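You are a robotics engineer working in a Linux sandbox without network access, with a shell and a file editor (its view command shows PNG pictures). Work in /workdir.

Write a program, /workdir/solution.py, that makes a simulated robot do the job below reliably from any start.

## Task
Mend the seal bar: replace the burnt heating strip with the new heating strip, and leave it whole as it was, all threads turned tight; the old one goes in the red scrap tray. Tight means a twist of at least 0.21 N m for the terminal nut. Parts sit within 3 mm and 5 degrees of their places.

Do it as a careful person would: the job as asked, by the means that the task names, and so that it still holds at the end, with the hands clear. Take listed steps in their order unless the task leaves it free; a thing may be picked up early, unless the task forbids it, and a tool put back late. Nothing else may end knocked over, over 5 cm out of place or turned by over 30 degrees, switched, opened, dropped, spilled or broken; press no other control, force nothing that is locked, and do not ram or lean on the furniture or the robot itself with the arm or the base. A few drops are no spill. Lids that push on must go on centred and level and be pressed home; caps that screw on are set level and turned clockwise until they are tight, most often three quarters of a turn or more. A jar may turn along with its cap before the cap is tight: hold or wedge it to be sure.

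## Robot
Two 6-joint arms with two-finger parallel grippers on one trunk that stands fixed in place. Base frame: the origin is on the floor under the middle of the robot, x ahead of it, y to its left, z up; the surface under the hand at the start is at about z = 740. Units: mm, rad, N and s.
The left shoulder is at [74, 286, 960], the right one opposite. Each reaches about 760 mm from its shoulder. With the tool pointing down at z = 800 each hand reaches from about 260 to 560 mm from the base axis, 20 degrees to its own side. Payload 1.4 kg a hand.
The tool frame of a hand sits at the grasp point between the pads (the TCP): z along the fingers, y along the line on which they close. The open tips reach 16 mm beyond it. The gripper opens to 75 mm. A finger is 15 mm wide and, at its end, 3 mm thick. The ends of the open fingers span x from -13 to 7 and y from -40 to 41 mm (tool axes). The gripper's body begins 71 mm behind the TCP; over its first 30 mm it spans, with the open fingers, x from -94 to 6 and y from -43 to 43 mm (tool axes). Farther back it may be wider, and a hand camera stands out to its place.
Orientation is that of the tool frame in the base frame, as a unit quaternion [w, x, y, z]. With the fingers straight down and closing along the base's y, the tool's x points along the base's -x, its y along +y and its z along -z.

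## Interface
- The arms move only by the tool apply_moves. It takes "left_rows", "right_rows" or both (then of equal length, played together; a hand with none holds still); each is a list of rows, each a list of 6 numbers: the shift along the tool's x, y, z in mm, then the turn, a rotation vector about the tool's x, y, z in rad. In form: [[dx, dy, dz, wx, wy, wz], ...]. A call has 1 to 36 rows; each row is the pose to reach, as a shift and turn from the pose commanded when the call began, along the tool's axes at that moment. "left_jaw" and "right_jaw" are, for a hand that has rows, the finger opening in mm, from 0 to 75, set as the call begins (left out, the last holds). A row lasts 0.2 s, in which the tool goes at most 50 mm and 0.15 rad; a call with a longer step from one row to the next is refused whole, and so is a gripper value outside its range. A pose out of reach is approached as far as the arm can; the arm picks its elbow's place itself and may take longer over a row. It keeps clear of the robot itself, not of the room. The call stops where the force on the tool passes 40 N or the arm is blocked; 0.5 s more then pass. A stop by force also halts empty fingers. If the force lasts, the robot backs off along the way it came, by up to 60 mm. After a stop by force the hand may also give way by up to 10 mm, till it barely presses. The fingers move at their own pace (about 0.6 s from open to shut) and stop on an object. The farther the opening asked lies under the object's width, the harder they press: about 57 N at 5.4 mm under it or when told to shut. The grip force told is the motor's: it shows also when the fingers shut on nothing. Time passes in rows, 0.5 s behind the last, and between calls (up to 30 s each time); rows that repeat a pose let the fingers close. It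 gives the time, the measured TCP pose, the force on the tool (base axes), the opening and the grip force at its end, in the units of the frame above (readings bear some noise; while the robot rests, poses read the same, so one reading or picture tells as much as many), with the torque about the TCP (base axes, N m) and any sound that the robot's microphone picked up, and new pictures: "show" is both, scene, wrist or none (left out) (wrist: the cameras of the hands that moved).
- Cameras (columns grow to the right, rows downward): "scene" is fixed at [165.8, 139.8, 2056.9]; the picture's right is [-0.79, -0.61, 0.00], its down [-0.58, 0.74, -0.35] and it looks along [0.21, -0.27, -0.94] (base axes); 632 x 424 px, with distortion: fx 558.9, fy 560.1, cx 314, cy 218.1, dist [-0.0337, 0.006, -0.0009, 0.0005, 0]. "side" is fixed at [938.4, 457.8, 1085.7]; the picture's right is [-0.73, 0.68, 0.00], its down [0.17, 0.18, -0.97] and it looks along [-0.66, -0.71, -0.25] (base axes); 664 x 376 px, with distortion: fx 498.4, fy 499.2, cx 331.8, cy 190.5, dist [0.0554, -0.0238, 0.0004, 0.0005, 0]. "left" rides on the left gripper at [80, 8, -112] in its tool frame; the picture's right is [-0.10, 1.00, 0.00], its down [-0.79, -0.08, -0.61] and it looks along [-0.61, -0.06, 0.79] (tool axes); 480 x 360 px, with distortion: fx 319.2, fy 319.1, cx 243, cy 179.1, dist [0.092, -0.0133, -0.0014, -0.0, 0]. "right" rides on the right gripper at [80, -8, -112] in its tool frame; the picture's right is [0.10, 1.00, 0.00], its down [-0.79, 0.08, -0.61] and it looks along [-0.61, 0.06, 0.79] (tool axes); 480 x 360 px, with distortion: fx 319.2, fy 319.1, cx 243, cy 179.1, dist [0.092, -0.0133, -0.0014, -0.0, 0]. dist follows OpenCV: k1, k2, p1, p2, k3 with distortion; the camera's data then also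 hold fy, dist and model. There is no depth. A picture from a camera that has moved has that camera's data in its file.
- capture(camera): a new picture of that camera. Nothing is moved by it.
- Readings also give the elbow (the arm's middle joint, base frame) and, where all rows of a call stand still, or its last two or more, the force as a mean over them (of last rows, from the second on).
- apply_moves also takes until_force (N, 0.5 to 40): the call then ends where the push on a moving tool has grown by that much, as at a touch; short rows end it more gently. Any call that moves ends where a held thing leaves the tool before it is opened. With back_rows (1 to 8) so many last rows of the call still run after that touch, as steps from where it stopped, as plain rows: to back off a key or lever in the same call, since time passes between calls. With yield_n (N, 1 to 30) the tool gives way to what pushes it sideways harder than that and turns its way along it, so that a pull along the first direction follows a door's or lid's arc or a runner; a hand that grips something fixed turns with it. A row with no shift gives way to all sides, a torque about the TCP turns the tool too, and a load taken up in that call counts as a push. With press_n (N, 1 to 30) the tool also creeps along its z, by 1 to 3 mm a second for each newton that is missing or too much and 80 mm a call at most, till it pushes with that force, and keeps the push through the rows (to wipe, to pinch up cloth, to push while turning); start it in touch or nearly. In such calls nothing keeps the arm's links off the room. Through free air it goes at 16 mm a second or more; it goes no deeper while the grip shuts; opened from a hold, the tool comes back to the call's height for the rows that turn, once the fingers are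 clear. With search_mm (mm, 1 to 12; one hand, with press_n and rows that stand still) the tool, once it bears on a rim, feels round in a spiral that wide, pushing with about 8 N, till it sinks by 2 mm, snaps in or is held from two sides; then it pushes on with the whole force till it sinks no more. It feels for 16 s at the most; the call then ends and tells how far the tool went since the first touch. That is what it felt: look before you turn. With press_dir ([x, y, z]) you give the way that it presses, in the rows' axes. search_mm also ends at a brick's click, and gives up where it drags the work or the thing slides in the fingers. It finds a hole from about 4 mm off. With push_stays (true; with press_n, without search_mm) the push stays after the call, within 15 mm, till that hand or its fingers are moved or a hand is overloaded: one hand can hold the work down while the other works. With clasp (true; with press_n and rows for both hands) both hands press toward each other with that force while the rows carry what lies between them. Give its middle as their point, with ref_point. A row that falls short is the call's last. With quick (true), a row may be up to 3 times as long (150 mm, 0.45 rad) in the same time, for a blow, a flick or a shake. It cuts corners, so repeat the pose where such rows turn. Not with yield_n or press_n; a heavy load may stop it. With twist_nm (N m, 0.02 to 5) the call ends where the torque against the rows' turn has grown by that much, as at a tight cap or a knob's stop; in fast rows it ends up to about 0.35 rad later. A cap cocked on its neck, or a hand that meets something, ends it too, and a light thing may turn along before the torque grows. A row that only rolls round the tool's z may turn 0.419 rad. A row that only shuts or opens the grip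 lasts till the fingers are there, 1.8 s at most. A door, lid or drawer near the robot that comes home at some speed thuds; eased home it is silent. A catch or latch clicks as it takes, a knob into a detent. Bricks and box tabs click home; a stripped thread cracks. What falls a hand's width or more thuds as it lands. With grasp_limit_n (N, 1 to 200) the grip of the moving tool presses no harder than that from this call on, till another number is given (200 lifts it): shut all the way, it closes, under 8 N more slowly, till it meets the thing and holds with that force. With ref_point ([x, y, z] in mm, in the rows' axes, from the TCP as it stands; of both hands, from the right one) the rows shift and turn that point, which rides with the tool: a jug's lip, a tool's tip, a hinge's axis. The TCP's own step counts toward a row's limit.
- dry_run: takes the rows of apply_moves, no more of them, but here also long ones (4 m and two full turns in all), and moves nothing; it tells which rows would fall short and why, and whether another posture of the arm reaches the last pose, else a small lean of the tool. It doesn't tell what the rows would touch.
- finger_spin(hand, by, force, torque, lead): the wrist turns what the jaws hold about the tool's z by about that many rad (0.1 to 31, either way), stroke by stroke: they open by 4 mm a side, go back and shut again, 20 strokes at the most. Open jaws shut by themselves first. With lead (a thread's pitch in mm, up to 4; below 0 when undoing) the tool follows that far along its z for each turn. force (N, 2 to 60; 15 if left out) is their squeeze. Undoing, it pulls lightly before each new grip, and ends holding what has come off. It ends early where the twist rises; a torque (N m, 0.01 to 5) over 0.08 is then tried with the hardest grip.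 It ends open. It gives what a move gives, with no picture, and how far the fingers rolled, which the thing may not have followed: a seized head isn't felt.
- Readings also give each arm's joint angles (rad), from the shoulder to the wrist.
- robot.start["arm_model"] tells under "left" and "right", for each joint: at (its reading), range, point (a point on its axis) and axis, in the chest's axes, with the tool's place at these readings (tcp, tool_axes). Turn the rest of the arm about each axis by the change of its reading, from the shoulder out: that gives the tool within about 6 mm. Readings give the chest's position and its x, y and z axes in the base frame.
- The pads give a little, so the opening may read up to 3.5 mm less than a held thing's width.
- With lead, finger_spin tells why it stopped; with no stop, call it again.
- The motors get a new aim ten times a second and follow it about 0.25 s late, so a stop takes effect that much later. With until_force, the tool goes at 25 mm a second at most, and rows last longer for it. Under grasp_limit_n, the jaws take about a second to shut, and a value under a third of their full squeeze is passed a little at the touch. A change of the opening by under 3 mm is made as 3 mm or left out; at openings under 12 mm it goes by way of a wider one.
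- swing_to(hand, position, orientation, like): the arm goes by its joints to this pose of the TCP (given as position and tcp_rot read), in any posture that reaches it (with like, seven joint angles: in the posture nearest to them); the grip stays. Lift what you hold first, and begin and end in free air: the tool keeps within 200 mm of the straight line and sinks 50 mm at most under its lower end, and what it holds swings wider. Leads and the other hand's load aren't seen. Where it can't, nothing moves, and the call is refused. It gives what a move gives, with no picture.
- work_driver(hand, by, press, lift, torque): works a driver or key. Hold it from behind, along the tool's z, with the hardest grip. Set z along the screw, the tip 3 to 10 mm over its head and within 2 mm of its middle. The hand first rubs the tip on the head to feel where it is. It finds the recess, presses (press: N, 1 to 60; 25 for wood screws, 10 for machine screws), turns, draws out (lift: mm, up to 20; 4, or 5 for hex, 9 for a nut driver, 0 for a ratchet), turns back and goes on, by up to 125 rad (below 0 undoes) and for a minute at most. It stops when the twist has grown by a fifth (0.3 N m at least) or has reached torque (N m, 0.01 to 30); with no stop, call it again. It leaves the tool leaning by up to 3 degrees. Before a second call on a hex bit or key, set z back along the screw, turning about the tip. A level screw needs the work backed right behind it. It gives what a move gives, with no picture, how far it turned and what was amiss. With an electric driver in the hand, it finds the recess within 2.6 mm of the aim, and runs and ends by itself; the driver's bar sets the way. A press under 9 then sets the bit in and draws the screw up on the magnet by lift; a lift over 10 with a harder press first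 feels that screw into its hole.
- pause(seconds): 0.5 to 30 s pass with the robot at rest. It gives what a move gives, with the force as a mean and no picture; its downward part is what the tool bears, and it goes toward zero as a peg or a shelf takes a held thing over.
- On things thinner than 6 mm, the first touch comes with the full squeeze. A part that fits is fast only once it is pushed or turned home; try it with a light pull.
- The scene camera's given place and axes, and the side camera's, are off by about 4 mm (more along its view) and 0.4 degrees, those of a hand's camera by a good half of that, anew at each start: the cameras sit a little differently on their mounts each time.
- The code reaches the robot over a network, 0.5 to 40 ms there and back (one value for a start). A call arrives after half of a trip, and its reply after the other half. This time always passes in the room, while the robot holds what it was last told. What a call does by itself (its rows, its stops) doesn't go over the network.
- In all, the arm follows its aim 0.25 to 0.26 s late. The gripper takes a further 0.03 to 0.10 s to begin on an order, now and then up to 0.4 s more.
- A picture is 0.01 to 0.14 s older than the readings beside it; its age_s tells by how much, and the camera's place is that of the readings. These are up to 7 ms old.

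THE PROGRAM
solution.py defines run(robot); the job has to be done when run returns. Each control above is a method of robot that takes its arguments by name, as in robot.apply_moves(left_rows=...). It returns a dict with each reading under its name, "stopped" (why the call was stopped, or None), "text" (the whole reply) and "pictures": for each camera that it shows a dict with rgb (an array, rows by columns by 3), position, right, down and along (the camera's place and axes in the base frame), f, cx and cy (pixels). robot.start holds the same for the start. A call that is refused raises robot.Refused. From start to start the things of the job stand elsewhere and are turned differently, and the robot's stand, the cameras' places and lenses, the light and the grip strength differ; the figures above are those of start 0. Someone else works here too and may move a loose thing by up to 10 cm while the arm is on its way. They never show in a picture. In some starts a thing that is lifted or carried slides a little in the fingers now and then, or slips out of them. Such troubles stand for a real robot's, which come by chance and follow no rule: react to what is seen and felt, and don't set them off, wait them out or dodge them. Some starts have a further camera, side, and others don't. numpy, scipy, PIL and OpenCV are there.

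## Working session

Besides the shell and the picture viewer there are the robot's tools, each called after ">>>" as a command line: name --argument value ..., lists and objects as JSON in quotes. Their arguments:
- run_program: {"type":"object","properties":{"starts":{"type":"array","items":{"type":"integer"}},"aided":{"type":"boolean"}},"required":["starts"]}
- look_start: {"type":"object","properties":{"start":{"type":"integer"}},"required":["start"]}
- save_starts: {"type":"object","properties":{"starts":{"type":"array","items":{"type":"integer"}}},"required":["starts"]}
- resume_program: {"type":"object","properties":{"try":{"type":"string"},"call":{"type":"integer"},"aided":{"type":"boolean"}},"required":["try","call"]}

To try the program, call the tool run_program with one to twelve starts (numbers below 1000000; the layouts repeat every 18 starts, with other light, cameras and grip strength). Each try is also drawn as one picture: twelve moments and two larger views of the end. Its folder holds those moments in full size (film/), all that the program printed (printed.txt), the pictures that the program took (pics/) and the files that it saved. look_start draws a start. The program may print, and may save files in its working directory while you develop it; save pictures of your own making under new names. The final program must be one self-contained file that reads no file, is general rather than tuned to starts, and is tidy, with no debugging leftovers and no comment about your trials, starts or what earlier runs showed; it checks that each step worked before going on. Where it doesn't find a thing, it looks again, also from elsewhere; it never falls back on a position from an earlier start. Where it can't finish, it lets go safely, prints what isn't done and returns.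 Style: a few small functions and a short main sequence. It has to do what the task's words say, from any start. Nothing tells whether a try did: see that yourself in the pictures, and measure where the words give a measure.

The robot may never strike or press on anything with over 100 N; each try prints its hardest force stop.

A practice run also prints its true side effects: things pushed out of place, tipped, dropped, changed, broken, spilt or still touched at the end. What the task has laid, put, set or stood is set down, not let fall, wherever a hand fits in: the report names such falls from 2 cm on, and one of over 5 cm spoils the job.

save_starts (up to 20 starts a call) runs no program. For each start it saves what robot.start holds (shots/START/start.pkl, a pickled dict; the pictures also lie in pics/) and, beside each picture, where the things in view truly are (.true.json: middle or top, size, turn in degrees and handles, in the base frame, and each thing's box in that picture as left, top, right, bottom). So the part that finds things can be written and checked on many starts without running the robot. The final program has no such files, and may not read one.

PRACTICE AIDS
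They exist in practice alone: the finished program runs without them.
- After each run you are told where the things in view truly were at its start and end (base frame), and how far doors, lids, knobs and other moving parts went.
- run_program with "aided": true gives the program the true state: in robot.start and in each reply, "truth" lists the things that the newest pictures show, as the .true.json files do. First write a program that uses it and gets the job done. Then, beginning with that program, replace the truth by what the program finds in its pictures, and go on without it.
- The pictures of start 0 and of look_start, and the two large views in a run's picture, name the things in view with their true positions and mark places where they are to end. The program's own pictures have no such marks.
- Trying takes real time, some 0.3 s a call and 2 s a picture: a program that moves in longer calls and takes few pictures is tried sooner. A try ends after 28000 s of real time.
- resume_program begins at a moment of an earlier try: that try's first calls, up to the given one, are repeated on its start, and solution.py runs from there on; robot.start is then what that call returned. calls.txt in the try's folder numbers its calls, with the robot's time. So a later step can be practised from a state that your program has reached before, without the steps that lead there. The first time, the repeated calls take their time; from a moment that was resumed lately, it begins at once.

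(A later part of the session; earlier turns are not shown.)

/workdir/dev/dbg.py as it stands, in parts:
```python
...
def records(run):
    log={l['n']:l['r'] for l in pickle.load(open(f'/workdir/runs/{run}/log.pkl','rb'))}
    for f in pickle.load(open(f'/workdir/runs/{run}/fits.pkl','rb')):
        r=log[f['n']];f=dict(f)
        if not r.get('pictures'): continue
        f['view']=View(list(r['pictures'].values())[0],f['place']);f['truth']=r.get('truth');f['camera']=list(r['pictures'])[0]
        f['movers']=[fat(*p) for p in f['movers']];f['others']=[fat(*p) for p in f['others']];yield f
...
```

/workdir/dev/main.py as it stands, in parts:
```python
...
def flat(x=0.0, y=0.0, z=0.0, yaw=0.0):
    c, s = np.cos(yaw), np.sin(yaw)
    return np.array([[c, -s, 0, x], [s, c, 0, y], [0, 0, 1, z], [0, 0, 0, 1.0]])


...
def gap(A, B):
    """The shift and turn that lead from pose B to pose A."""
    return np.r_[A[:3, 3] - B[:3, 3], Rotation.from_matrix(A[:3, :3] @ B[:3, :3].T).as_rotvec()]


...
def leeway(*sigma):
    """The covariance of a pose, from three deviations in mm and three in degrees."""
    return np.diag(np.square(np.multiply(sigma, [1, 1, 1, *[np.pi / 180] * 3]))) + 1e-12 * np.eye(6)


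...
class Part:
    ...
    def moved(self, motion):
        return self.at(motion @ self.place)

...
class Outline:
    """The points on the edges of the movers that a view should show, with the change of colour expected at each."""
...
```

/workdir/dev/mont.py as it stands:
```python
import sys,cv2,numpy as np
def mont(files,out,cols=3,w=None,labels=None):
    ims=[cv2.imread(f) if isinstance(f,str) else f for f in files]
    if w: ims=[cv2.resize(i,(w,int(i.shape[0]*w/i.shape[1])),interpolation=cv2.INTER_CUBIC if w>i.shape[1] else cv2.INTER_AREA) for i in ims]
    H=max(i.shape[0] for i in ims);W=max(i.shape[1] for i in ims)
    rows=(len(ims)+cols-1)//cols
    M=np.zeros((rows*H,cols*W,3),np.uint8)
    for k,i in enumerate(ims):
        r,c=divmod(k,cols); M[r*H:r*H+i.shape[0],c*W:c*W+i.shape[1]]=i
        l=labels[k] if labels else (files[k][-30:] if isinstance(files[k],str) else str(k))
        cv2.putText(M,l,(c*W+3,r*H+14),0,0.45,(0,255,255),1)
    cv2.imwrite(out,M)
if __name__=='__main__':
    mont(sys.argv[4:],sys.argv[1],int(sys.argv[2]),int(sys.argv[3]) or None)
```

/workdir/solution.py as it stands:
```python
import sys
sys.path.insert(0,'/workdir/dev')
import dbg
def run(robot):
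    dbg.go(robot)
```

```bash
cd /workdir/dev && sed -n 1250,1490p main.py; cat sol.sh; cat dbg.py; cat brief.sh
```

```text
        if len(grips) < 4:
            raise Mishap("neither arm can turn the nut")
        return arm, grips

    def face(self, nut, way):
        """Brings a hand round the nut to turn it. The choice is made again once that arm knows its errors."""
        nut.place = pose(nut.place[:3, 3])
        for _ in range(2):
            arm, grips = self.sweep(nut, way)
            self.use(arm, nut.place[:3, 3])
        for grip in grips[-1], grips[len(grips) // 2]:
            arm.travel(up(nut.place @ grip, 38), jaw=nut.span[1] + 16)
            self.look(arm, nut)
        self.approach(arm, nut, self.deepened(nut, grips)[0])
        return arm, grips

    def deepened(self, nut, grips):
        """The higher the nut stands over its clamp, the deeper the fingers may take it."""
        return [up(grip, -0.7 * (nut.place[2, 3] - TABLE - nut.seat[2, 3])) for grip in grips]

    def stroke(self, arm, nut, grips, twist=None):
        """Shuts the fingers on the nut and turns it through the grips. Near the end of the thread it is pressed down."""
        before, push = arm.where(), 2.0 if nut.undone > NUT_TURNS - 1.5 else 0.2
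        arm.move(*[up(nut.place @ grip, -push) for grip in self.deepened(nut, grips[1:])], jaw=0, twist=twist)
        if not arm.pinches():
            raise Mishap("the fingers missed the nut")
        turns = gap(arm.where(), before)[5] / (2 * np.pi)
        nut.undone, nut.place = nut.undone + turns, up(nut.place, turns)
        nut.place[2, 3] = np.clip(nut.place[2, 3], TABLE + nut.seat[2, 3], TABLE + nut.seat[2, 3] + NUT_TURNS)

    def swing_back(self, arm, nut, grips):
        """Opens the fingers and takes them back to the first grip, high enough to miss the clamp."""
        lifts = np.minimum(5, np.minimum(2.5 * np.arange(len(grips)), 1.5 * np.arange(len(grips))[::-1]))
        goals = [up(nut.place @ grip, lift) for grip, lift in zip(self.deepened(nut, grips[::-1]), lifts)]
        arm.move(*goals, jaw=arm.width + 12)

    def nut_height(self, arm, nut, *others):
        """Lets go of the nut and sees how far it stands over its seat. The other parts are looked at, too."""
        arm.move(up(arm.where(), 22), pace=10, jaw=arm.width + 16)
        self.look(arm, nut, *others)
        return nut.place[2, 3] - TABLE - nut.seat[2, 3]

    def unscrew(self, nut, turns):
        """Goes on till the nut is undone by so many turns in all."""
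        arm, grips = self.face(nut, 1)
        self.stroke(arm, nut, grips)
        while nut.undone < turns:
            self.swing_back(arm, nut, grips)
            self.stroke(arm, nut, grips)
        height = self.nut_height(arm, nut)
        if height < turns - 2.5:
            nut.undone = height
            raise Mishap("the nut has not come up")

    def take_off(self, nut):
        """Unscrews a nut and lays it aside. One that has gone missing in its last turn is off already."""
        if nut.undone < NUT_TURNS + (-1 if nut.lost else 0.1):
            self.unscrew(nut, NUT_TURNS + 0.5)
        self.park(nut)

    def askew(self, clamp):
        return abs(gap(clamp.place, self.bar.place @ clamp.seat)[5]) > np.radians(3)

    def straighten(self, clamp):
        """Takes a clamp by its lip, beside the nut, and turns it into line with the bar."""
        arm, grip = self.plan(clamp, self.bar, [clamp.seat])[1:3]
        self.approach(arm, clamp, flat(17) @ grip)
        clamp.place = self.bar.place @ clamp.seat
        arm.move(clamp.place @ flat(17) @ grip, jaw=0)
        self.let_go(arm, clamp)

    def creep(self, arm, nut, end):
        """Turns on in small steps, up to the grip `end` at most, and tells whether the nut has come tight. For a margin,
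        it goes on for a few steps more unless the twist is ample."""
        T, twists, axis = arm.where(), [arm.twist], pose(nut.place[:3, 3])
        while twists[-1] < AMPLE and max(twists[:-3], default=0) < TIGHT:
            if max(twists) < TIGHT and gap(T, nut.place @ end)[5] < 0.04:
                return False
            T = axis @ flat(yaw=-0.06) @ inv(axis) @ T
            arm.move(T)
            twists.append(arm.twist)
        arm.move(arm.where())
        return True

    def tighten(self, nut, clamp):
        if nut.lost and self.offset(nut, nut.seat)[2] > NUT_TURNS - 1:
            self.refit(nut)
        if self.askew(clamp):
            if nut.undone < 0.3:
                self.unscrew(nut, 0.3)
            self.straighten(clamp)
        arm, grips = self.face(nut, -1)
        while True:
            self.stroke(arm, nut, grips, twist=0.2)
            tight = self.creep(arm, nut, grips[-1])
            if tight or nut.undone < -3:
                break
            self.swing_back(arm, nut, grips)
        nut.undone, height = 0.0, self.nut_height(arm, nut, clamp)
        if height > 2.5 or not tight:
            nut.undone = height
            raise Mishap("the nut has not come tight")
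        if self.askew(clamp):
            raise Mishap("the clamp has turned under the nut")

    # ------------------------------------------------------------ mishaps

    def withdraw(self, but=None):
        for arm in self.arms:
            if arm is not but and arm.aside != 0:
                arm.tuck()

    def note_drop(self, arm):
        """A load that drops while it is lifted off its seat is expected back there. Any other is lost."""
        part, seat = arm.load, self.bar.place @ arm.load.seat
        part.lost = any(norm((T - seat)[:2, 3]) > 15 for T in (part.place, part.lay))
        arm.unload(part.lay)
        self.mounted += [] if part.lost else [part]

    def free_hands(self):
        """Opens the fingers. What they still hold is set down first, unless it has not come away at all."""
        for arm in self.arms:
            if arm.holds() and norm(gap(arm.load.place, arm.load.lay)[:3]) < 6:
                arm.load.undone = min(arm.load.undone, NUT_TURNS - 1)
                self.note_drop(arm)
            if arm.holds():
                support, place = arm.load.refuge
                arm.rise()
                if support.lost:
                    arm.travel(arm.holding(arm.load.lay, TABLE + CARRY - arm.load.lay[2, 3]))
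                    support.lost = False
                    self.find([support], support.place)
                self.put(arm, support, place)
            elif arm.aside is None:
                if arm.load:
                    self.note_drop(arm)
                arm.move(jaw=max(45, arm.opening))

    def track_down(self, part):
        """Finds a lost part by what has changed on the bench. If it shows nowhere, its last place is tried again."""
        def backdrop(z):
            return first.from_above(z) - first.drawn(parts, z) + first.drawn(others, z)

        (firsts, parts), last, mounted, others = self.at_first, part.place, self.mounted, self.but(part)
        self.mounted = [other for other in mounted if other is not part]
        odds = np.exp(-norm(MAP - last[:2, 3], axis=2) / 1200)
        for first, view in zip(firsts, self.overviews()):
            part.place = flat(z=TABLE)
            for place in [place for likeness, place in likely_places(view, [part], odds, backdrop) if likeness > 0.5][:2]:
                ray = carry(inv(view.place), place[:3, 3])
                depth = min(ray[2], *cast(view.place, others, ray[None, :2] / ray[2])[0])    # it may lie on something
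                part.place = pose(carry(view.place, ray * depth / ray[2]), place[:3, :3])
                with suppress(Mishap):
                    return self.examine(part)
        self.mounted, part.place, part.lost, part.astray = mounted, last, False, False

    def retrieve(self, part):
        """Finds a part that has dropped or was moved, and stands it upright."""
        if part.lost:
            self.track_down(part)
        for _ in range(5):
            if part.fallen() and not part.tail:
                self.tumble(part)
        part.lost = part.place[2, 2] < 0.8
        if part.lost:
            raise Mishap(f"the {part.name} lies the wrong way up")

    def clearing(self, arm, part, heights):
        """A free spot near the jig at which the hand can lean both ways."""
        def cost(spot):
            efforts = [min(20, arm.effort(spot @ pinch((0, 0, 6), 0, tilt), heights)) for tilt in TILTS[[0, -1]]]
            return sum(efforts) + norm((spot - self.jig.place)[:2, 3]) / 200

        ahead = [spot for spot in self.spots(part) if (flat(yaw=-arm.bearing(spot[:3, 3])) @ spot)[0, 0] > 0.8]
        return min((spot for spot in ahead if norm((spot - self.jig.place)[:2, 3]) < 350), key=cost, default=self.jig.place)

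    def tumble(self, part):
        """Moves a fallen part to a free spot, and on the way turns it as far towards upright as the hand can lean."""
        heights, options = self.heights(part), []
        sides = [(part.place @ flat(yaw=k * np.pi / 6))[:3, 1] for k in range(0, 12, 1 if part in self.nuts else 3)]
        for arm in self.arms:
            spot = self.clearing(arm, part, heights)
            efforts = [arm.effort(spot @ pinch((0, 0, 6), 0, tilt), heights) for tilt in TILTS]
            for side, before in product([side for side in sides if abs(side[2]) < 0.7], TILTS):
                T = pinch(carry(part.place, part.core) - (0, 0, 4), np.arctan2(-side[0], side[1]), before)
                cost = arm.effort(T, heights) + self.crowding(part, T) + 10 * abs(side[2]) + self.whim()
                for after, effort in zip(TILTS, efforts):
                    goal = spot @ pinch((0, 0, 0), 0, after) @ inv(T) @ part.place
                    tilt = np.arccos(np.clip(goal[2, 2], -1, 1))
                    falls_back = tilt > np.radians(105)
                    options.append((cost + effort + 4 * tilt + 4 * falls_back, arm, inv(part.place) @ T, goal))
        cost, arm, grip, goal = min(options, key=lambda option: option[0])
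        if cost == np.inf:
            raise Mishap(f"neither arm can pick up the {part.name}")
        part.refuge = self.top, part.resting(goal, TABLE)
        self.take(arm, part, grip)
        self.put(arm, *part.refuge)

    def persist(self, step, *parts):
        """Does a step. After a mishap it frees the hands and starts the step over."""
        for self.attempt in range(ATTEMPTS):
            try:
                if self.attempt:
                    self.free_hands()
                for arm in self.arms if self.attempt == 2 else []:
                    arm.rise()
                    arm.errors = Errors()
                return step(*parts)
            except Mishap as mishap:
                print(mishap)
        raise Mishap(f"giving up after {ATTEMPTS} attempts")


def steps_of(bench):
    steps = [("find the parts", bench.survey)]
    steps += [("take off a nut", bench.take_off, nut) for nut in bench.nuts]
    steps += [("take off a clamp", bench.park, clamp) for clamp in bench.clamps]
    steps += [("take off the cover", bench.park, bench.cover), ("scrap the burnt strip", bench.scrap)]
    steps += [("fit the new strip", bench.refit, bench.new), ("put the cover back", bench.refit, bench.cover)]
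    steps += [("put a clamp back", bench.refit, clamp) for clamp in bench.clamps]
    for nut, clamp in zip(bench.nuts, bench.clamps):
        steps += [("put a nut back", bench.refit, nut), ("tighten it", bench.tighten, nut, clamp)]
    return steps


def run(robot):
    bench = Bench(robot)
    steps = steps_of(bench)
    try:
        while steps:
            bench.persist(*steps[0][1:])
            steps.pop(0)
    except (Mishap, robot.Refused) as mishap:
        print(f"{mishap}; not done:", ", ".join(step[0] for step in steps))
    for finish in bench.free_hands, bench.withdraw:
        with suppress(Mishap, robot.Refused):
            finish()
#!/bin/bash
cat > /workdir/solution.py <<X
import sys
sys.path.insert(0,'/workdir/dev')
import dbg
def run(robot):
    dbg.go(robot$1)
X
date
"dev wrapper: logging, overlays, checkpoints"
import sys,time,pickle,traceback
sys.path.insert(0,'/workdir/dev')
import main
from main import *
np.set_printoptions(suppress=True,precision=1,linewidth=220)
deg=np.radians
def overlay(view, movers, others=(), k=2, gain=0.7):
    o = Outline(view, list(movers), list(others))
    im = cv2.resize((255 * (view.rgb[..., ::-1] / 255) ** gain).astype(np.uint8), None, fx=k, fy=k, interpolation=cv2.INTER_CUBIC)
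    if len(o.P):
        off, found = o.measure(2.5)
        for p, d, f in zip(view.pixels(o.xy), off, found):
            cv2.circle(im, tuple(np.round(((p + .5) * k - .5) * 8).astype(int)), 8, (255, 0, 0) if f > .4 and abs(d) < 1 else (0, 0, 255), -1, cv2.LINE_AA, 3)
    return im
def six(v): return '(%.1f %.1f %.1f|%.1f %.1f %.1f)'%(*v[:3],*np.degrees(v[3:]))
def yaw_of(T): return np.degrees(np.arctan2(T[1,0],T[0,0]))
class Logged:
    def __init__(s, robot):
        s.robot, s.start, s.Refused, s.log, s.n = robot, robot.start, robot.Refused, [dict(call='start', r=robot.start,n=0)], 0
    def __getattr__(s, name):
        if name.startswith('__'): raise AttributeError(name)
        def f(**kw):
            r = getattr(s.robot, name)(**kw); s.n += 1
            s.log.append(dict(call=name, kw=kw, r=r, n=s.n))
            odd=[k for k in r if ' ' in k and not k.startswith(('left_','right_','chest','stops so far')) and 'joints allow' not in k]
            if r.get('stopped') or odd: say('  !!',s.n,(r.get('stopped') or '').split(';')[0],[(k,r[k]) for k in odd if not k.startswith('stopped')][:4])
            return r
        return f
    def __reduce__(s): return (type(None), ())
    def truths(s,*names):
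        r=[l['r'] for l in s.log if 'truth' in l['r'] and l['r'].get('pictures')]
        return [(t['name'][:9],t.get('centre'),t.get('yaw'),t.get('tilt')) for t in r[-1]['truth'] if 'centre' in t and any(n in t['name'] for n in names)] if r else ''
OUT=None;R=None;last={};FITS=[]
SOLIDS={'jig':'JIG','seal bar':'BAR','scrap tray':'TRAY','strip rest':'REST','new strip':'NEW_STRIP','burnt strip':'OLD_STRIP','cover':'COVER','end clamp':'CLAMP','terminal nut':'NUT','palm':'PALM','stand':'STAND'}
def slim(p): return (p.name+('' if p.name!='finger' else '+' if p.solids[0].corners[:,1].max()>1 else '-'),p.place.copy())
def fat(name,place): return Part(name,main.FINGERS[1 if name[-1]=='+' else -1] if name.startswith('finger') else getattr(main,SOLIDS[name]),place)
def records(run):
    log={l['n']:l['r'] for l in pickle.load(open(f'/workdir/runs/{run}/log.pkl','rb'))}
    for f in pickle.load(open(f'/workdir/runs/{run}/fits.pkl','rb')):
        r=log[f['n']];f=dict(f)
        if not r.get('pictures'): continue
        f['view']=View(list(r['pictures'].values())[0],f['place']);f['truth']=r.get('truth');f['camera']=list(r['pictures'])[0]
        f['movers']=[fat(*p) for p in f['movers']];f['others']=[fat(*p) for p in f['others']];yield f
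def say(*a):
    print(*a,file=OUT,flush=True)
def patch(cls,name):
    def deco(f):
        old=getattr(cls,name)
        setattr(cls,name,lambda *a,**k:f(old,*a,**k))
    return deco
@patch(main,'fit')
def _(old,view,movers,*a,**k):
    r=old(view,movers,*a,**k);last.setdefault('fits',[]).append((movers[0].name,r[1]))
    FITS.append(dict(n=R.n if R else 0,place=view.place.copy(),movers=[slim(p) for p in movers],others=[slim(p) for p in a[0]],args=a[1:],kw=k,result=r));return r
@patch(main,'search')
def _(old,view,movers,*a):
    rs=list(old(view,movers,*a));say('  search',movers[0].name,' | '.join('%.2f %s %.1f'%(w,(m@movers[0].place)[:3,3],yaw_of(m@movers[0].place)) for w,m in rs));return rs
@patch(main,'likely_places')
def _(old,view,movers,odds,backdrop=None):
    rs=list(old(view,movers,odds,backdrop))
    if backdrop: say('  changes',R.n,movers[0].name,' | '.join('%.2f %s %.0f'%(w,P[:2,3],yaw_of(P)) for w,P in rs))
    return rs
@patch(Arm,'orient')
def _(old,A,*a):
    T=A.where();n=len(last.setdefault('fits',[]));r=old(A,*a)
    if any(f[1] for f in last['fits'][n:]): last['line']+=' | jig '+'/'.join('%.2f'%f[1] for f in last['fits'][n:])+(' arm'+six(gap(A.where(),T)) if r else ' unclear')
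    return r
@patch(Arm,'sight')
def _(old,A,movers,others,doubt,*a):
    T=A.where();m=old(A,movers,others,doubt,*a);sh=last['fits'][-1][1];P=movers[0].place
    if sh: last['line']+=' | %s %.2f'%(movers[0].name[:9],sh)+('' if m is None else ' %.1f %.1f %.1f %.1f°'%(*gap(m@P,P)[:3],np.degrees(gap(m@P,P)[5]))+(' pitch %.1f'%np.degrees((m@P)[2,0]) if abs((m@P)[2,0])>1e-3 else ''))
    return m
@patch(Arm,'sight_load')
def _(old,A,others):
    F=flat(z=12);H=A.gripped;n=len(last['fits']);alone=last.get('line') is None
    if alone: last['line']=''
    try: old(A,others)
    finally:
        last['line']+=' | load '+'/'.join('%.2f'%f[1] for f in last['fits'][n:])+six(gap(inv(F)@A.hold@inv(H)@F,np.eye(4)))
        if alone: say('  held',R.n,last['line']);last['line']=None;cv2.imwrite(f'ov_{R.n:03d}.jpg',overlay(A.view,[A.load],A.hand()))
@patch(Bench,'check_far_end')
def _(old,B,part):
    try: return old(B,part)
    finally:
        fs=[f for f in FITS[-2:] if f['movers'][0][0]==part.name]
        say('  far end',' | '.join('%.2f %s'%(f['result'][1],carry(inv(part.place)@f['result'][0]@part.place,(part.tail,0,0))-(part.tail,0,0)) for f in fs))
@patch(Arm,'picture')
def _(old,A):
    m=A.mount;old(A);last['view']=v=A.view
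    if not A.errors.errors: say('  fingers %.2f'%last['fits'][-1][1],six(gap(A.mount,m)))
    return v
@patch(Bench,'look')
def _(old,B,A,*t,**k):
    last['line']=''
    try: return old(B,A,*t,**k)
    finally:
        if A.load:
            P=inv(B.bar.place)@A.load.place;e={'new strip':-158,'cover':-144}.get(A.load.name,0)
            if abs(P[1,3])<10: last['line']+=' at %s'%carry(P,(e,0,0))+(' far %s'%carry(P,(-e,0,0)) if e else '')
        say('  look',R.n,last['line']+'');last['line']=None;cv2.imwrite(f'ov_{R.n:03d}.jpg',overlay(last['view'],B.parts,A.hand()))
@patch(Arm,'move')
def _(old,A,*g,**k):
    try: return old(A,*g,**k)
    finally:
        r=R.log[-1]['r']
        if VERBOSE and k.get('pace')!=4 and (k.get('pace',35)<8 or len(g)>2 or not g or VERBOSE>1) and A.side+'_opening' in r:
            say('    move',R.n,A.side[0],six(gap(A.where(),g[-1])) if g else '','F',np.array(r[A.side+'_ft_force']),'M %.2f jaw %.1f'%(A.twist,A.opening))
@patch(Bench,'plan')
def _(old,B,part,support,places):
    t=time.time();c,A,grip,turn,k=r=old(B,part,support,places);P=support.place@places[k]
    say('  plan %.1fs cost %.1f'%(time.time()-t,c),A.side,'lean %.0f'%np.degrees(np.arccos(-grip[2,2])),'grip',grip[:3,3],'to',P[:3,3],'%.0f'%yaw_of(P));return r
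@patch(Bench,'face')
def _(old,B,nut,way):
    A,g=r=old(B,nut,way);say('  face',A.side,'lean %.0f'%np.degrees(np.arccos(-g[0][2,2])),len(g));return r
VERBOSE=1
def _mishap(self,*a):
    Exception.__init__(self,*a);say('  MISHAP',R.n,*a,'<'.join(f.name for f in traceback.extract_stack()[-2:-9:-1] if f.filename.endswith('main.py')))
Mishap.__init__=_mishap
@patch(Bench,'offset')
def _(old,B,part,seat):
    P=inv(B.bar.place@seat)@part.place;say('    at',old(B,part,seat),carry(P,(part.tail,0,0)) if part.tail else '');return old(B,part,seat)
def lie(P): return '%s yaw %.0f z-axis %s'%(P[:3,3],yaw_of(P),np.round(P[:3,2]*100).astype(int))
@patch(Bench,'likeliest')
def _(old,B,A,part,*a):
    n0=len(FITS);r=old(B,A,part,*a);best={}
    for f in FITS[n0:]:
        z=f['movers'][0][1][2,:3];k='U' if z[2]>.9 else 'D' if z[2]<-.9 else 'L' if z[1]>.9 else 'R' if z[1]<-.9 else 'E' if abs(z[0])>.9 else 'T';best[k]=max(best.get(k,0),f['result'][1])
    del FITS[n0:];last['ways']=last.get('ways','')+' {'+' '.join('%s%.0f'%(k,v*100) for k,v in best.items())+'}';return r
@patch(Bench,'pin')
def _(old,B,A,part,*a):
    ways=last.pop('ways','')
    if last.get('line') is not None: return old(B,A,part,*a)
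    last['line']=''
    try: return old(B,A,part,*a)
    finally:
        say('  pin',R.n,last['line'],lie(part.place),'astray'*int(part.astray),ways,R.truths(part.name[:3] if part.tail>150 else part.name[-4:]));last['line']=None
        cv2.imwrite(f'ov_{R.n:03d}.jpg',overlay(A.view,B.parts,A.hand()))
@patch(Bench,'take')
def _(old,B,A,part,grip):
    if part.fallen() and not part.tail:
        G=part.refuge[0].place@part.refuge[1];say('  tumble',A.side,'lean %.0f -> %.0f'%tuple(np.degrees(np.arcsin((P@grip)[2,0]*-1)) for P in (part.place,G)),'to',lie(G))
    return old(B,A,part,grip)
View.__getstate__=lambda v:{k:x for k,x in v.__dict__.items() if k not in ('rgb','slopes')}
def _set(v,d): v.__dict__.update(d,rgb=d['pic']['rgb'].astype(np.float32),slopes={})
View.__setstate__=_set
def refresh(B):
    if isinstance(B.at_first[0],View): B.at_first=[B.at_first[0]]*3,B.at_first[1]
    F=Bench(type('X',(),dict(start=pickle.load(open('/workdir/shots/0/start.pkl','rb')))))
    def allparts(b): return [b.jig,b.bar,b.tray,b.rest,b.new,b.old,b.cover,*b.clamps,*b.nuts]
    for p,f in zip(allparts(B),allparts(F)): p.__dict__.update({k:v for k,v in f.__dict__.items() if k!='place' and (k not in ('lay','refuge','lost','astray','undone') or k not in p.__dict__)})
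    for o,f in [(B,F),*zip(B.arms,F.arms)]: o.__dict__.update({k:v for k,v in f.__dict__.items() if k not in o.__dict__})
    B.arms[1].other,B.arms[0].other=B.arms
    return B
def go(robot,resume=None,until=None,extra=None,back=0,drops=(),carried=0.25):
    global OUT,R,DICE
    DICE=np.random.default_rng(int(sum(p['rgb'].sum() for p in robot.start.get('pictures',{}).values()))+len(drops))
    OUT=open('dbg.txt','w');R=robot=Logged(robot);first=0
    try:
        if resume:
            R.n=resume[1];first,B=pickle.load(open('/workdir/runs/%s/ck_%d.pkl'%resume,'rb'));B.robot=R;first-=back
            for A in B.arms:
                A.robot=R
                if 'tucked' in A.__dict__: A.aside=0 if A.__dict__.pop('tucked') else None
            refresh(B)
        else: B=Bench(R)
        steps=steps_of(B)
        for k in range(first,until or len(steps)):
            name,step,*parts=steps[k];say('STEP',k,name,'n=%d t=%.0f'%(R.n,R.log[-1]['r'].get('t',0)))
            last['drop']=k in drops and ('carry' if DICE.random()<carried else 'rise')
            B.persist(step,*parts)
            say('  truth',R.truths('heating','cover','end clamp','terminal'))
            for A in B.arms: A.view=None
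            pickle.dump((k+1,B),open(f'ck_{R.n}.pkl','wb'))
        if extra: extra(B)
        else: B.withdraw()
        say('DONE')
    except Exception as e:
        say(traceback.format_exc());print('FAILED',repr(e))
    finally:
        pickle.dump(R.log,open('log.pkl','wb'));pickle.dump(FITS,open('fits.pkl','wb'))
TRACE=0
def trace(A,what):
    if TRACE:
        r=R.capture(camera=A.side);cv2.imwrite(f'tr_{R.n:03d}.jpg',r['pictures'][A.side]['rgb'][...,::-1])
        say('    trace',R.n,what,'tip z %.1f'%carry(A.where(),(0,0,14.7))[2],R.truths('end clamp','terminal'))
@patch(Bench,'stroke')
def _(old,B,A,*a,**k):
    r=old(B,A,*a,**k);trace(A,'stroke');return r
@patch(Bench,'swing_back')
def _(old,B,A,*a,**k):
    r=old(B,A,*a,**k);trace(A,'back');return r
@patch(Bench,'creep')
def _(old,B,A,*a,**k):
    r=old(B,A,*a,**k)
    if r: trace(A,'crept')
    return r

def touch(B):
    "how deep are the fingertips truly"
    nut=B.nuts[0]
    for A in B.arms:
        for lean in deg([0,30]):
            H=B.heights()
            c=[(A.strain(T,H)+min(abs(norm(s[:2,3]-e[:2])-80)+abs(gap(s,flat(yaw=np.arctan2(*(e-s[:3,3])[1::-1])))[5])*60 for e in carry(B.bar.place,[(-140,0,0),(140,0,0)]))/20,T) for s in B.spots(nut) if norm(s[:2,3]-B.bar.place[:2,3])<260 for T in [s@pinch((0,0,0),0,lean)]]
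            cost,T=min(c,key=lambda x:x[0])
            if cost>4: continue
            B.use(A,T[:3,3]);A.goto(up(T,110),jaw=30);B.look(A);A.goto(up(T,25));B.look(A)
            zs=[]
            for z in (8,6,4,2,0,-2,-4,-6):
                A.move(up(T,z),pace=2);zs.append(carry(A.where(),(-1.2+6.1*lean,0,14.7))[2]-TABLE)
            B.look(A)
            say('TOUCH',A.side,'lean %.0f'%np.degrees(lean),np.array(zs),'seen',np.array([min(p.corners()[:,2]) for p in A.hand()[:2]])-TABLE,'F',R.log[-2]['r'][A.side+'_ft_force'])
            A.rise()
    B.withdraw()

def drop(A):
    last['drop']=None;P=A.load.place
    for jaw in (A.opening+3.5,0): A.read(R.apply_moves(**{A.side+'_rows':[[0]*6],A.side+'_jaw':float(jaw)}))
    R.pause(seconds=2);R.capture(camera='scene')
    say('  DROP',A.load.name,'at',P[:3,3],'->',R.truths(A.load.name[:3] if A.load.tail>150 else A.load.name[-4:]));raise Mishap('dropped')
@patch(Arm,'rise')
def _(old,A,**k):
    if A.load and last.get('drop')=='rise':
        A.move(up(A.where(),DICE.uniform(28,50)),pace=7);drop(A)
    return old(A,**k)
@patch(Arm,'goto')
def _(old,A,*g,**k):
    if A.load and last.get('drop')=='carry':
        path=A.track(g,20);A.send(A.led(path[:int(DICE.uniform(0,1)*len(path))+1]));drop(A)
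    return old(A,*g,**k)
#!/bin/bash
# brief.sh RUN from_call to_call [width]
awk -v a=$2 -v b=$3 '{for(i=2;i<=2;i++) if($i~/^[0-9]+$/ && $1!="STEP") n=$i} n>=a&&n<=b' /workdir/runs/$1/dbg.txt | grep -v -E '^  (!!|truth)' | sed -E -e 's/ \| jig [0-9./]+ arm\(([^|]*)\|[^)]*\)/ J(\1)/; s/ \| seal bar [^|]*//; s/; the commanded pose is now the measured one//; s/\(the readings are from after the stop\)//' -e "s/\('[a-z -]+', /(/g; s/\.0([],)])/\1/g; s/, /,/g; s/ +/ /g" | cut -c1-${4:-200}
```

```bash
cd /workdir && ls runs | tail -30; ls runs/053_start510 | head -20; dev/brief.sh 053_start510 170 200 220
```

```text
049_start337
049_start357
049_start368
049_start394
050_start0
051_start0
052_start415
052_start419
052_start420
052_start422
052_start424
052_start425
052_start426
052_start428
052_start429
052_start437
053_start419
053_start504
053_start505
053_start506
053_start507
053_start509
053_start510
053_start512
053_start514
053_start516
053_start519
053_start527
c1
replay
calls.txt
ck_109.pkl
ck_173.pkl
ck_9.pkl
dbg.txt
film
film.png
fits.pkl
log.pkl
ov_012.jpg
ov_014.jpg
ov_016.jpg
ov_018.jpg
ov_020.jpg
ov_092.jpg
ov_095.jpg
ov_097.jpg
ov_101.jpg
ov_104.jpg
ov_109.jpg
 move 170 r (0.8 -0.5 5.1|-0.1 -0.5 -0.1) F [-0.4 0.3 4.6] M 0.01 jaw 26.9
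 look 173 J(-0.5 1.2 -0.4)| terminal 0.77 -2.1 -1.0 0.0 -0.8°
STEP 3 take off a clamp n=173 t=0
 plan 0.9s cost 1.5 right lean 45 grip [ 9.9 -0. 14.9] to [ 420. -460. 740.] 158
 look 176 J(-0.5 1.2 0.9)| end clamp 0.65 0.3 0.3 0.0 -0.0°
 look 178 J(0.8 -1.8 -0.2)| end clamp 0.66 0.2 0.2 -0.0 -0.0°
 move 179 r (0.0 -0.1 -1.2|-0.2 0.3 -0) F [-1.9 -1.2 2.4] M 0.05 jaw 41.0
 move 180 r F [0.7 0.4 0.7] M 0.00 jaw 25.4
 move 181 r (0.2 1.5 0.4|0.2 0.0 0.1) F [-0.6 -0.6 -2.2] M -0.04 jaw 24.5
 look 182 J(0.3 -1.1 -0.6)| load 0.13/0.72(-3.2 0.0 -6.1|0.2 6.3 -0.2) at [155.6 -0.3 96.3]
 look 185 | load 0.07/0.20(0.0 0.0 0.0|0.0 0.0 -0)
 move 187 r (18.4 -9.2 22.7|-2.3 -5.1 -0.1) F [-3. 1.9 7.3] M -0.03 jaw 24.5
 MISHAP 187 the end clamp has not got to its place put<transfer<park<persist
 look 191 | load 0.10/0.23(0.0 0.0 0.0|0.0 0.0 -0)
 move 193 r (17.4 -9.7 23.7|-2.1 -4.5 -0.4) F [-3.6 1.9 6.8] M 0.00 jaw 24.5
 MISHAP 193 the end clamp has not got to its place put<free_hands<persist
 look 197 | load 0.23/0.23(0.0 0.0 0.0|0.0 0.0 -0)
 move 199 r (16.8 -9.6 23.7|-2.3 -4.5 -0.1) F [-3.3 2.1 7.5] M 0.01 jaw 24.5
 MISHAP 199 the end clamp has not got to its place put<free_hands<persist
```

```bash
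cd /workdir && python dev/mont.py view/a.jpg 2 700 runs/053_start510/ov_178.jpg runs/053_start510/ov_182.jpg runs/053_start510/ov_185.jpg runs/053_start510/ov_191.jpg
```

```text
(no output)
```

View /workdir/view/a.jpg

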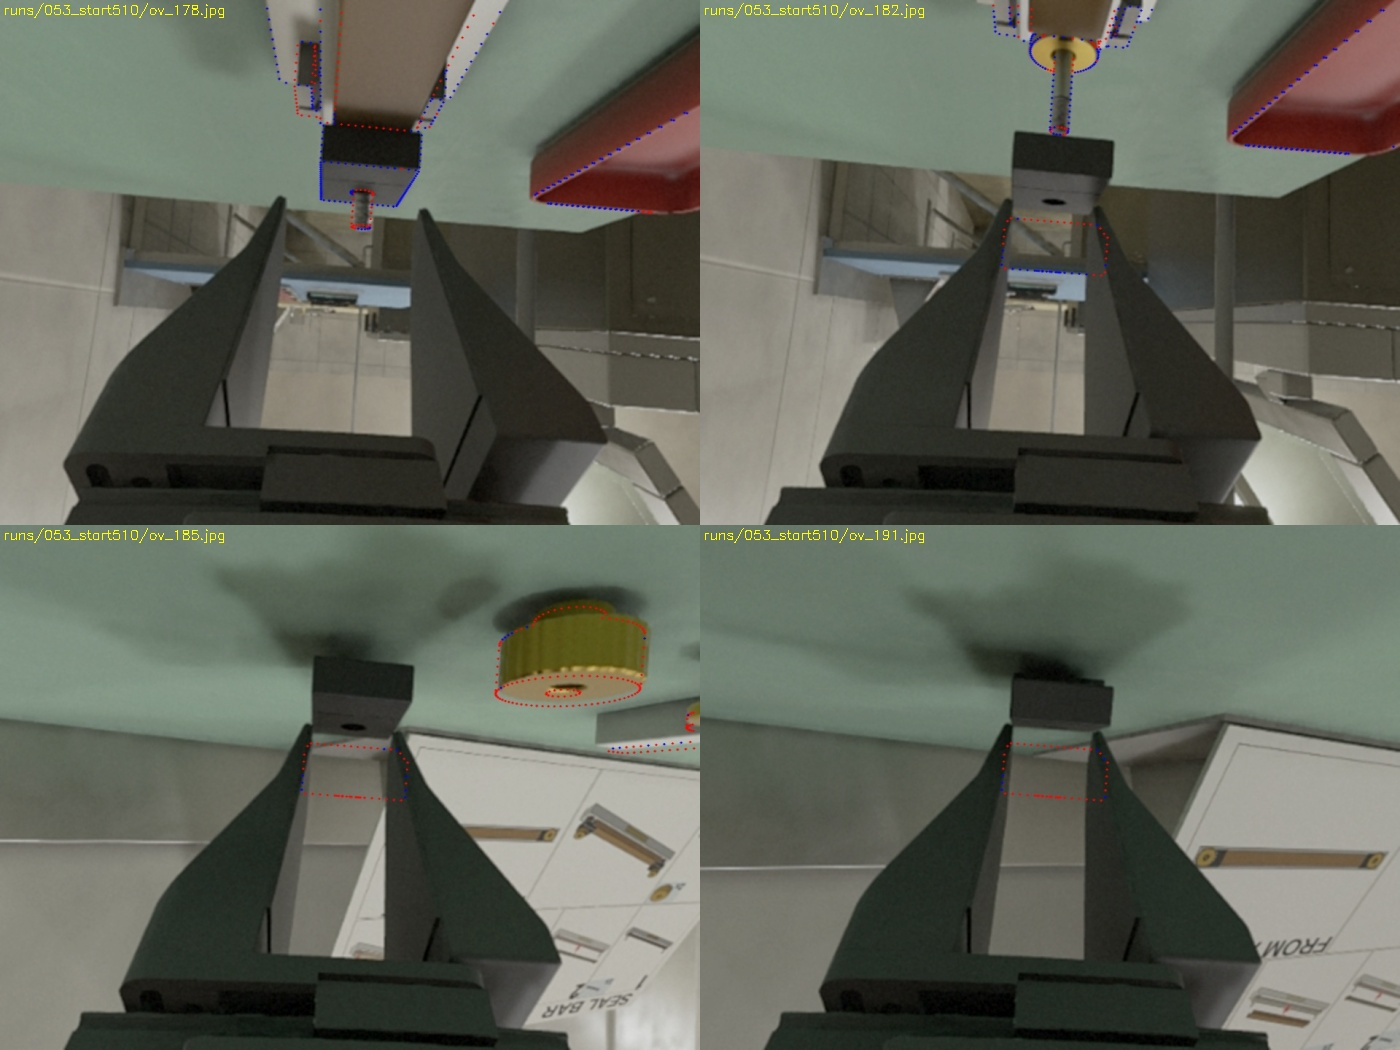

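```bash
cd /workdir/dev && cat > t83.py <<'E'
import sys,glob,os
import dbg
from dbg import *
import main
fit0=main.fit
dbg.FITS=type('L',(),dict(append=lambda s,x:None))()
for d in sorted(glob.glob('/workdir/runs/05[23]_*')):
    run=os.path.basename(d)
    if not os.path.exists(d+'/log.pkl'): continue
    seen=set()
    for f in records(run):
        a=f['args']
        if len(f['movers'])==1 and len(a)>2 and a[2]==1000 and abs(a[1][0,0]-1)<1e-6 and abs(a[1][1,1]-.16)<1e-6 and f['result'][1]<0.5:
            if run=='053_start510' and f['n']>182: continue
            pads=a[0];L=f['movers'][0];out=[]
            slid=leeway(3,0.4,4,0.5,0.5 if L.tail else 5,0.5)
            for dz in (0,6,12):
                M=flat(z=-dz)
                m,s,_=fit0(f['view'],[L.moved(M)],f['others'],M@pads,slid,1500)
                P=m@M
                o=Outline(f['view'],[L.moved(P)],f['others'])
                v=gap(P@pads,pads)
                out.append('%.2f w%3.0f dz%5.1f h%4.1f p%3.0f'%(s,o.weight.sum(),v[2],norm(v[:2]),np.degrees(norm(v[3:]))))
            print(run[4:],f['n'],L.name[:5],'lean%2.0f'%np.degrees(np.arccos(-pads[2,2])),'%.2f |'%f['result'][1],' | '.join(out),flush=True)
E
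OMP_NUM_THREADS=1 timeout 550 python t83.py 2>&1 | tail -100
```

```text
start420 314 end c lean 1 0.48 | 0.71 w 48 dz -3.9 h 2.2 p  1 | 0.75 w 48 dz -4.4 h 2.6 p  2 | 0.80 w 49 dz -4.9 h 2.9 p  2
start420 355 termi lean44 0.48 | 0.49 w 41 dz  0.4 h 0.8 p  1 | 0.49 w 41 dz  0.5 h 1.1 p  1 | 0.23 w 55 dz -7.1 h 1.7 p 12
start420 357 termi lean44 0.46 | 0.48 w 41 dz  0.6 h 1.5 p  1 | 0.49 w 41 dz  0.6 h 1.7 p  1 | 0.26 w 57 dz -7.0 h 2.6 p 13
start420 361 termi lean45 0.44 | 0.45 w 41 dz  0.6 h 1.6 p  1 | 0.46 w 41 dz  0.6 h 1.8 p  1 | 0.27 w 51 dz -7.3 h 1.4 p 13
start420 362 termi lean45 0.45 | 0.46 w 41 dz  0.6 h 1.6 p  1 | 0.46 w 42 dz  0.6 h 1.8 p  1 | 0.27 w 51 dz -7.3 h 1.3 p 13
start420 454 termi lean 0 0.40 | 0.54 w 53 dz -3.4 h 2.5 p  2 | 0.54 w 53 dz -4.0 h 2.9 p  3 | 0.53 w 53 dz -4.6 h 3.3 p  3
start422 135 termi lean 0 0.47 | 0.55 w 58 dz -1.1 h 2.0 p  3 | 0.54 w 58 dz -2.2 h 2.8 p  3 | 0.53 w 57 dz -2.9 h 3.4 p  3
start422 166 end c lean 0 0.47 | 0.71 w 56 dz -4.5 h 1.3 p  3 | 0.71 w 56 dz -4.9 h 1.6 p  4 | 0.69 w 56 dz -5.5 h 2.0 p  4
start422 244 cover lean38 0.47 | 0.55 w 72 dz  0.0 h 0.9 p  4 | 0.55 w 72 dz -0.0 h 0.9 p  4 | 0.55 w 72 dz -0.0 h 0.8 p  4
start422 248 cover lean39 0.42 | 0.53 w 71 dz -0.1 h 0.6 p  4 | 0.53 w 71 dz -0.1 h 0.5 p  4 | 0.51 w 71 dz -0.2 h 0.5 p  4
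start422 253 cover lean40 0.44 | 0.53 w 48 dz -1.0 h 0.3 p  3 | 0.54 w 48 dz -1.1 h 0.3 p  3 | 0.46 w 30 dz-12.2 h 0.5 p  0
start422 324 end c lean 0 0.49 | 0.75 w 53 dz -4.7 h 1.3 p  2 | 0.75 w 53 dz -5.0 h 1.5 p  2 | 0.76 w 52 dz -5.3 h 1.6 p  2
start422 378 termi lean38 0.48 | 0.53 w 45 dz  1.5 h 1.5 p  2 | 0.54 w 45 dz  1.5 h 1.4 p  2 | 0.38 w 35 dz -9.1 h 0.9 p  4
start422 379 termi lean38 0.44 | 0.51 w 45 dz  1.6 h 1.7 p  2 | 0.51 w 45 dz  1.5 h 1.5 p  2 | 0.36 w 37 dz -9.1 h 1.0 p  4
start422 450 termi lean 0 0.45 | 0.54 w 56 dz -3.0 h 2.7 p  3 | 0.55 w 56 dz -3.6 h 3.2 p  3 | 0.56 w 56 dz -4.2 h 3.6 p  3
start422 452 termi lean 1 0.44 | 0.55 w 60 dz -2.2 h 2.1 p  3 | 0.54 w 60 dz -2.7 h 2.5 p  3 | 0.54 w 59 dz -3.2 h 2.9 p  3
start424 308 end c lean 0 0.49 | 0.81 w 52 dz -4.6 h 1.7 p  1 | 0.80 w 53 dz -4.8 h 1.9 p  1 | 0.79 w 53 dz -5.1 h 2.1 p  2
start425 449 termi lean 0 0.50 | 0.71 w 54 dz -2.3 h 0.6 p  2 | 0.71 w 54 dz -2.7 h 0.9 p  2 | 0.71 w 55 dz -3.0 h 1.1 p  2
start428 389 termi lean 0 0.40 | 0.60 w 56 dz -3.8 h 2.9 p  2 | 0.57 w 57 dz -4.2 h 3.2 p  1 | 0.58 w 58 dz -4.6 h 3.5 p  2
start437 146 end c lean12 0.39 | 0.71 w 55 dz -5.5 h 1.9 p  1 | 0.72 w 55 dz -5.8 h 2.2 p  1 | 0.74 w 55 dz -6.3 h 2.6 p  2
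start437 351 termi lean 0 0.49 | 0.64 w 57 dz -3.7 h 2.7 p  4 | 0.64 w 57 dz -4.2 h 3.1 p  4 | 0.63 w 56 dz -4.8 h 3.6 p  4
start505 325 termi lean30 0.48 | 0.59 w 50 dz -1.8 h 1.6 p  1 | 0.58 w 49 dz -2.1 h 2.2 p  1 | 0.58 w 50 dz -2.2 h 2.6 p  1
start506 354 termi lean22 0.43 | 0.75 w 47 dz -3.2 h 3.9 p  1 | 0.75 w 47 dz -3.4 h 4.2 p  1 | 0.75 w 47 dz -3.6 h 4.5 p  1
start509 68 termi lean 0 0.49 | 0.59 w 60 dz -1.6 h 1.4 p  3 | 0.57 w 60 dz -2.1 h 1.8 p  4 | 0.56 w 59 dz -2.8 h 2.2 p  4
start509 71 termi lean 0 0.49 | 0.57 w 59 dz -2.6 h 2.1 p  3 | 0.59 w 59 dz -3.5 h 2.8 p  4 | 0.57 w 59 dz -4.1 h 3.3 p  4
start509 240 new s lean12 0.09 | 0.35 w 90 dz -7.2 h 6.2 p 14 | 0.36 w 89 dz -9.2 h 5.2 p 14 | 0.67 w101 dz-24.7 h 4.9 p  4
start509 269 new s lean30 0.46 | 0.47 w 60 dz -0.5 h 1.5 p  0 | 0.47 w 60 dz -0.8 h 1.9 p  0 | 0.36 w 39 dz-11.3 h 1.3 p  4
start509 373 termi lean 0 0.47 | 0.57 w 58 dz -4.2 h 3.4 p  3 | 0.62 w 57 dz -4.9 h 3.9 p  4 | 0.61 w 58 dz -5.5 h 4.5 p  4
start509 375 termi lean 0 0.43 | 0.58 w 58 dz -3.7 h 3.0 p  3 | 0.59 w 58 dz -4.3 h 3.4 p  4 | 0.58 w 58 dz -4.8 h 3.7 p  4
start510 182 end c lean45 0.13 | 0.38 w 43 dz  3.6 h 0.7 p  6 | 0.75 w 57 dz-15.8 h 0.4 p  1 | 0.75 w 57 dz-15.8 h 0.4 p  1
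start512 347 end c lean37 0.43 | 0.54 w 30 dz -0.7 h 1.3 p  1 | 0.54 w 30 dz -0.7 h 1.4 p  1 | 0.19 w 18 dz-15.2 h 0.5 p  1
start512 393 termi lean38 0.47 | 0.65 w 45 dz -1.1 h 0.0 p  2 | 0.65 w 45 dz -1.2 h 0.1 p  2 | 0.32 w 42 dz-10.5 h 0.4 p  5
start512 394 termi lean38 0.47 | 0.66 w 45 dz -1.1 h 0.1 p  2 | 0.66 w 45 dz -1.1 h 0.1 p  2 | 0.32 w 45 dz-10.6 h 0.2 p  5
start514 66 termi lean 0 0.49 | 0.61 w 55 dz -0.3 h 0.3 p  4 | 0.60 w 55 dz -0.9 h 0.7 p  4 | 0.61 w 55 dz -1.7 h 1.3 p  3
start514 160 end c lean 0 0.48 | 0.64 w 49 dz -4.4 h 2.6 p  2 | 0.63 w 50 dz -5.0 h 3.0 p  2 | 0.63 w 52 dz -5.7 h 3.4 p  3
start514 342 termi lean 0 0.48 | 0.58 w 56 dz -5.4 h 3.3 p  4 | 0.63 w 56 dz -6.1 h 3.9 p  4 | 0.64 w 56 dz -6.7 h 4.3 p  5
start514 344 termi lean 1 0.44 | 0.60 w 53 dz -3.2 h 1.5 p  4 | 0.60 w 54 dz -4.0 h 2.0 p  4 | 0.61 w 53 dz -4.7 h 2.5 p  3
start516 241 new s lean38 0.50 | 0.52 w 51 dz -1.1 h 1.7 p  0 | 0.50 w 49 dz -1.3 h 2.1 p  0 | 0.45 w 34 dz-12.6 h 0.4 p  2
start516 332 termi lean11 0.49 | 0.81 w 48 dz -3.6 h 3.0 p  1 | 0.80 w 48 dz -3.9 h 3.4 p  1 | 0.80 w 49 dz -4.2 h 3.7 p  1
start519 142 termi lean 0 0.45 | 0.56 w 56 dz -2.4 h 2.2 p  3 | 0.56 w 56 dz -3.0 h 2.6 p  3 | 0.54 w 56 dz -3.5 h 3.0 p  4
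start519 329 termi lean38 0.49 | 0.51 w 47 dz  0.7 h 0.4 p  2 | 0.51 w 47 dz  0.6 h 0.2 p  2 | 0.21 w 58 dz -9.1 h 0.4 p  3
start519 333 termi lean39 0.44 | 0.50 w 47 dz  0.8 h 0.7 p  2 | 0.50 w 47 dz  0.8 h 0.6 p  2 | 0.23 w 55 dz -8.8 h 0.5 p  3
start519 334 termi lean39 0.43 | 0.50 w 47 dz  0.9 h 0.7 p  2 | 0.50 w 47 dz  0.8 h 0.7 p  2 | 0.24 w 55 dz -8.9 h 0.4 p  3
start519 403 termi lean 0 0.39 | 0.53 w 54 dz -4.1 h 3.3 p  2 | 0.52 w 54 dz -4.6 h 3.7 p  2 | 0.54 w 54 dz -5.1 h 4.0 p  2
start519 405 termi lean 0 0.42 | 0.63 w 53 dz -1.7 h 1.3 p  4 | 0.63 w 53 dz -2.1 h 1.6 p  4 | 0.63 w 53 dz -2.6 h 1.9 p  4
start519 407 termi lean 4 0.43 | 0.64 w 53 dz -1.7 h 1.5 p  4 | 0.64 w 53 dz -2.1 h 1.9 p  4 | 0.65 w 53 dz -2.7 h 2.3 p  4
```

```bash
cd /workdir && dev/brief.sh 053_start509 228 262 200; ls runs/053_start509/ov_2[34]*; python dev/mont.py view/a.jpg 2 600 $(ls runs/053_start509/ov_2[34]* | tail -6)
```

```text
 look 228 J(1.0 0.7 0.1) | burnt str 0.81 -1.1 1.1 0.0 0.2°
 search scrap tray 0.75 [235.9 -3. 740. ] -79.8 | 0.66 [242.3 -38.2 740. ] -79.8 | 0.67 [231.5 21.4 740. ] -79.8 | 0.61 [247.7 -68.3 740. ] -79.8
STEP 7 fit the new strip n=231 t=0
 plan 0.5s cost 0.6 right lean 12 grip [-137. 0. 9.4] to [356.4 119.4 776. ] 90
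 plan 0.4s cost 0.6 right lean 12 grip [-137. 0. 9.4] to [356.4 119.4 776. ] 90
 look 234 J(0.9 -0.5 1.4)| new strip 0.82 -0.1 -0.6 0.0 -0.1°
 look 236 J(0.3 0.7 0.9)| new strip 0.79 -0.0 1.2 0.0 -0.0°
 move 237 r (1.1 1.5 0.2|0.1 -0.2 -0) F [-0.3 0. 1.4] M -0.02 jaw 29.8
 move 238 r F [-0.2 1. 0.9] M 0.03 jaw 13.0
 move 239 r (0.8 0.5 -2.5|-0.2 0.0 -0) F [-0.1 0.2 -2.3] M -0.03 jaw 14.1
 look 240 J(-0.1 -0.4 0.1)| load 0.09/0.67(8.3 -0.4 23.0|0.2 0.2 1.5)
 MISHAP 241 stopped in row 1 (right hand): the held thing left the tool move<goto<thread
 move 242 r F [-2.5 -1.6 -0.6] M 0.06 jaw 45.1
 changes 244 new strip 0.84 [444. 107.] 89 | 0.59 [414. 113.] 76 | 0.55 [384. 125.] 65 | 0.55 [447. 137.] 89
 look 247 J(-0.0 -0.1 0.1)
 pin 247 | new strip 0.93 -0.8 -0.0 1.8 -0.0° pitch 1.7 [445.6 104.9 745.2] yaw 89 z-axis [-40 -2 92] astray {U83} {U94} [([439,100,756],-92,0)]
 look 249 J(0.3 0.3 0.2)
 pin 249 | new strip 0.93 -0.7 -0.0 1.8 -0.1° pitch 1.6 [445.4 104.1 745.2] yaw 89 z-axis [-38 -2 92] astray {U85} {U94} [([439,100,756],-92,0)]
 plan 0.5s cost 4.3 right lean 30 grip [-139.6 0. 8.7] to [355.2 119.4 776. ] 90
 plan 0.1s cost 4.3 right lean 30 grip [-139.6 0. 8.7] to [355.2 119.4 776. ] 90
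 look 253 J(-1.4 -1.3 1.9)| new strip 0.74 -5.4 -1.4 2.3 -1.7° pitch -2.9
 look 255 J(0.1 0.0 0.4)| new strip 0.70 -0.5 0.6 4.0 0.1° pitch -1.3
 move 256 r (0.8 -0.8 -2.9|-0.2 -0.2 -0.3) F [-3.8 -2. 1.6] M -0.02 jaw 30.1
 move 257 r F [-2.5 -1.6 1.1] M 0.00 jaw 13.2
 move 258 r (-1.8 -1.2 -5.5|-0.3 0.5 -0) F [ 2.6 2. -2.9] M -0.03 jaw 13.0
 look 259 J(0.0 -0.4 0.4)| load 0.55/0.58(-0.5 0.1 0.1|-0.1 -0.0 -0.4)
 look 261 J(-1.3 1.1 -0.2)| load 0.55/0.59(-0.5 0.2 0.1|-0.1 0.0 -0.3) at [158.8 -4.4 91.8] far [-157.2 -5.4 96.1]
runs/053_start509/ov_234.jpg
runs/053_start509/ov_236.jpg
runs/053_start509/ov_240.jpg
runs/053_start509/ov_247.jpg
runs/053_start509/ov_249.jpg
```

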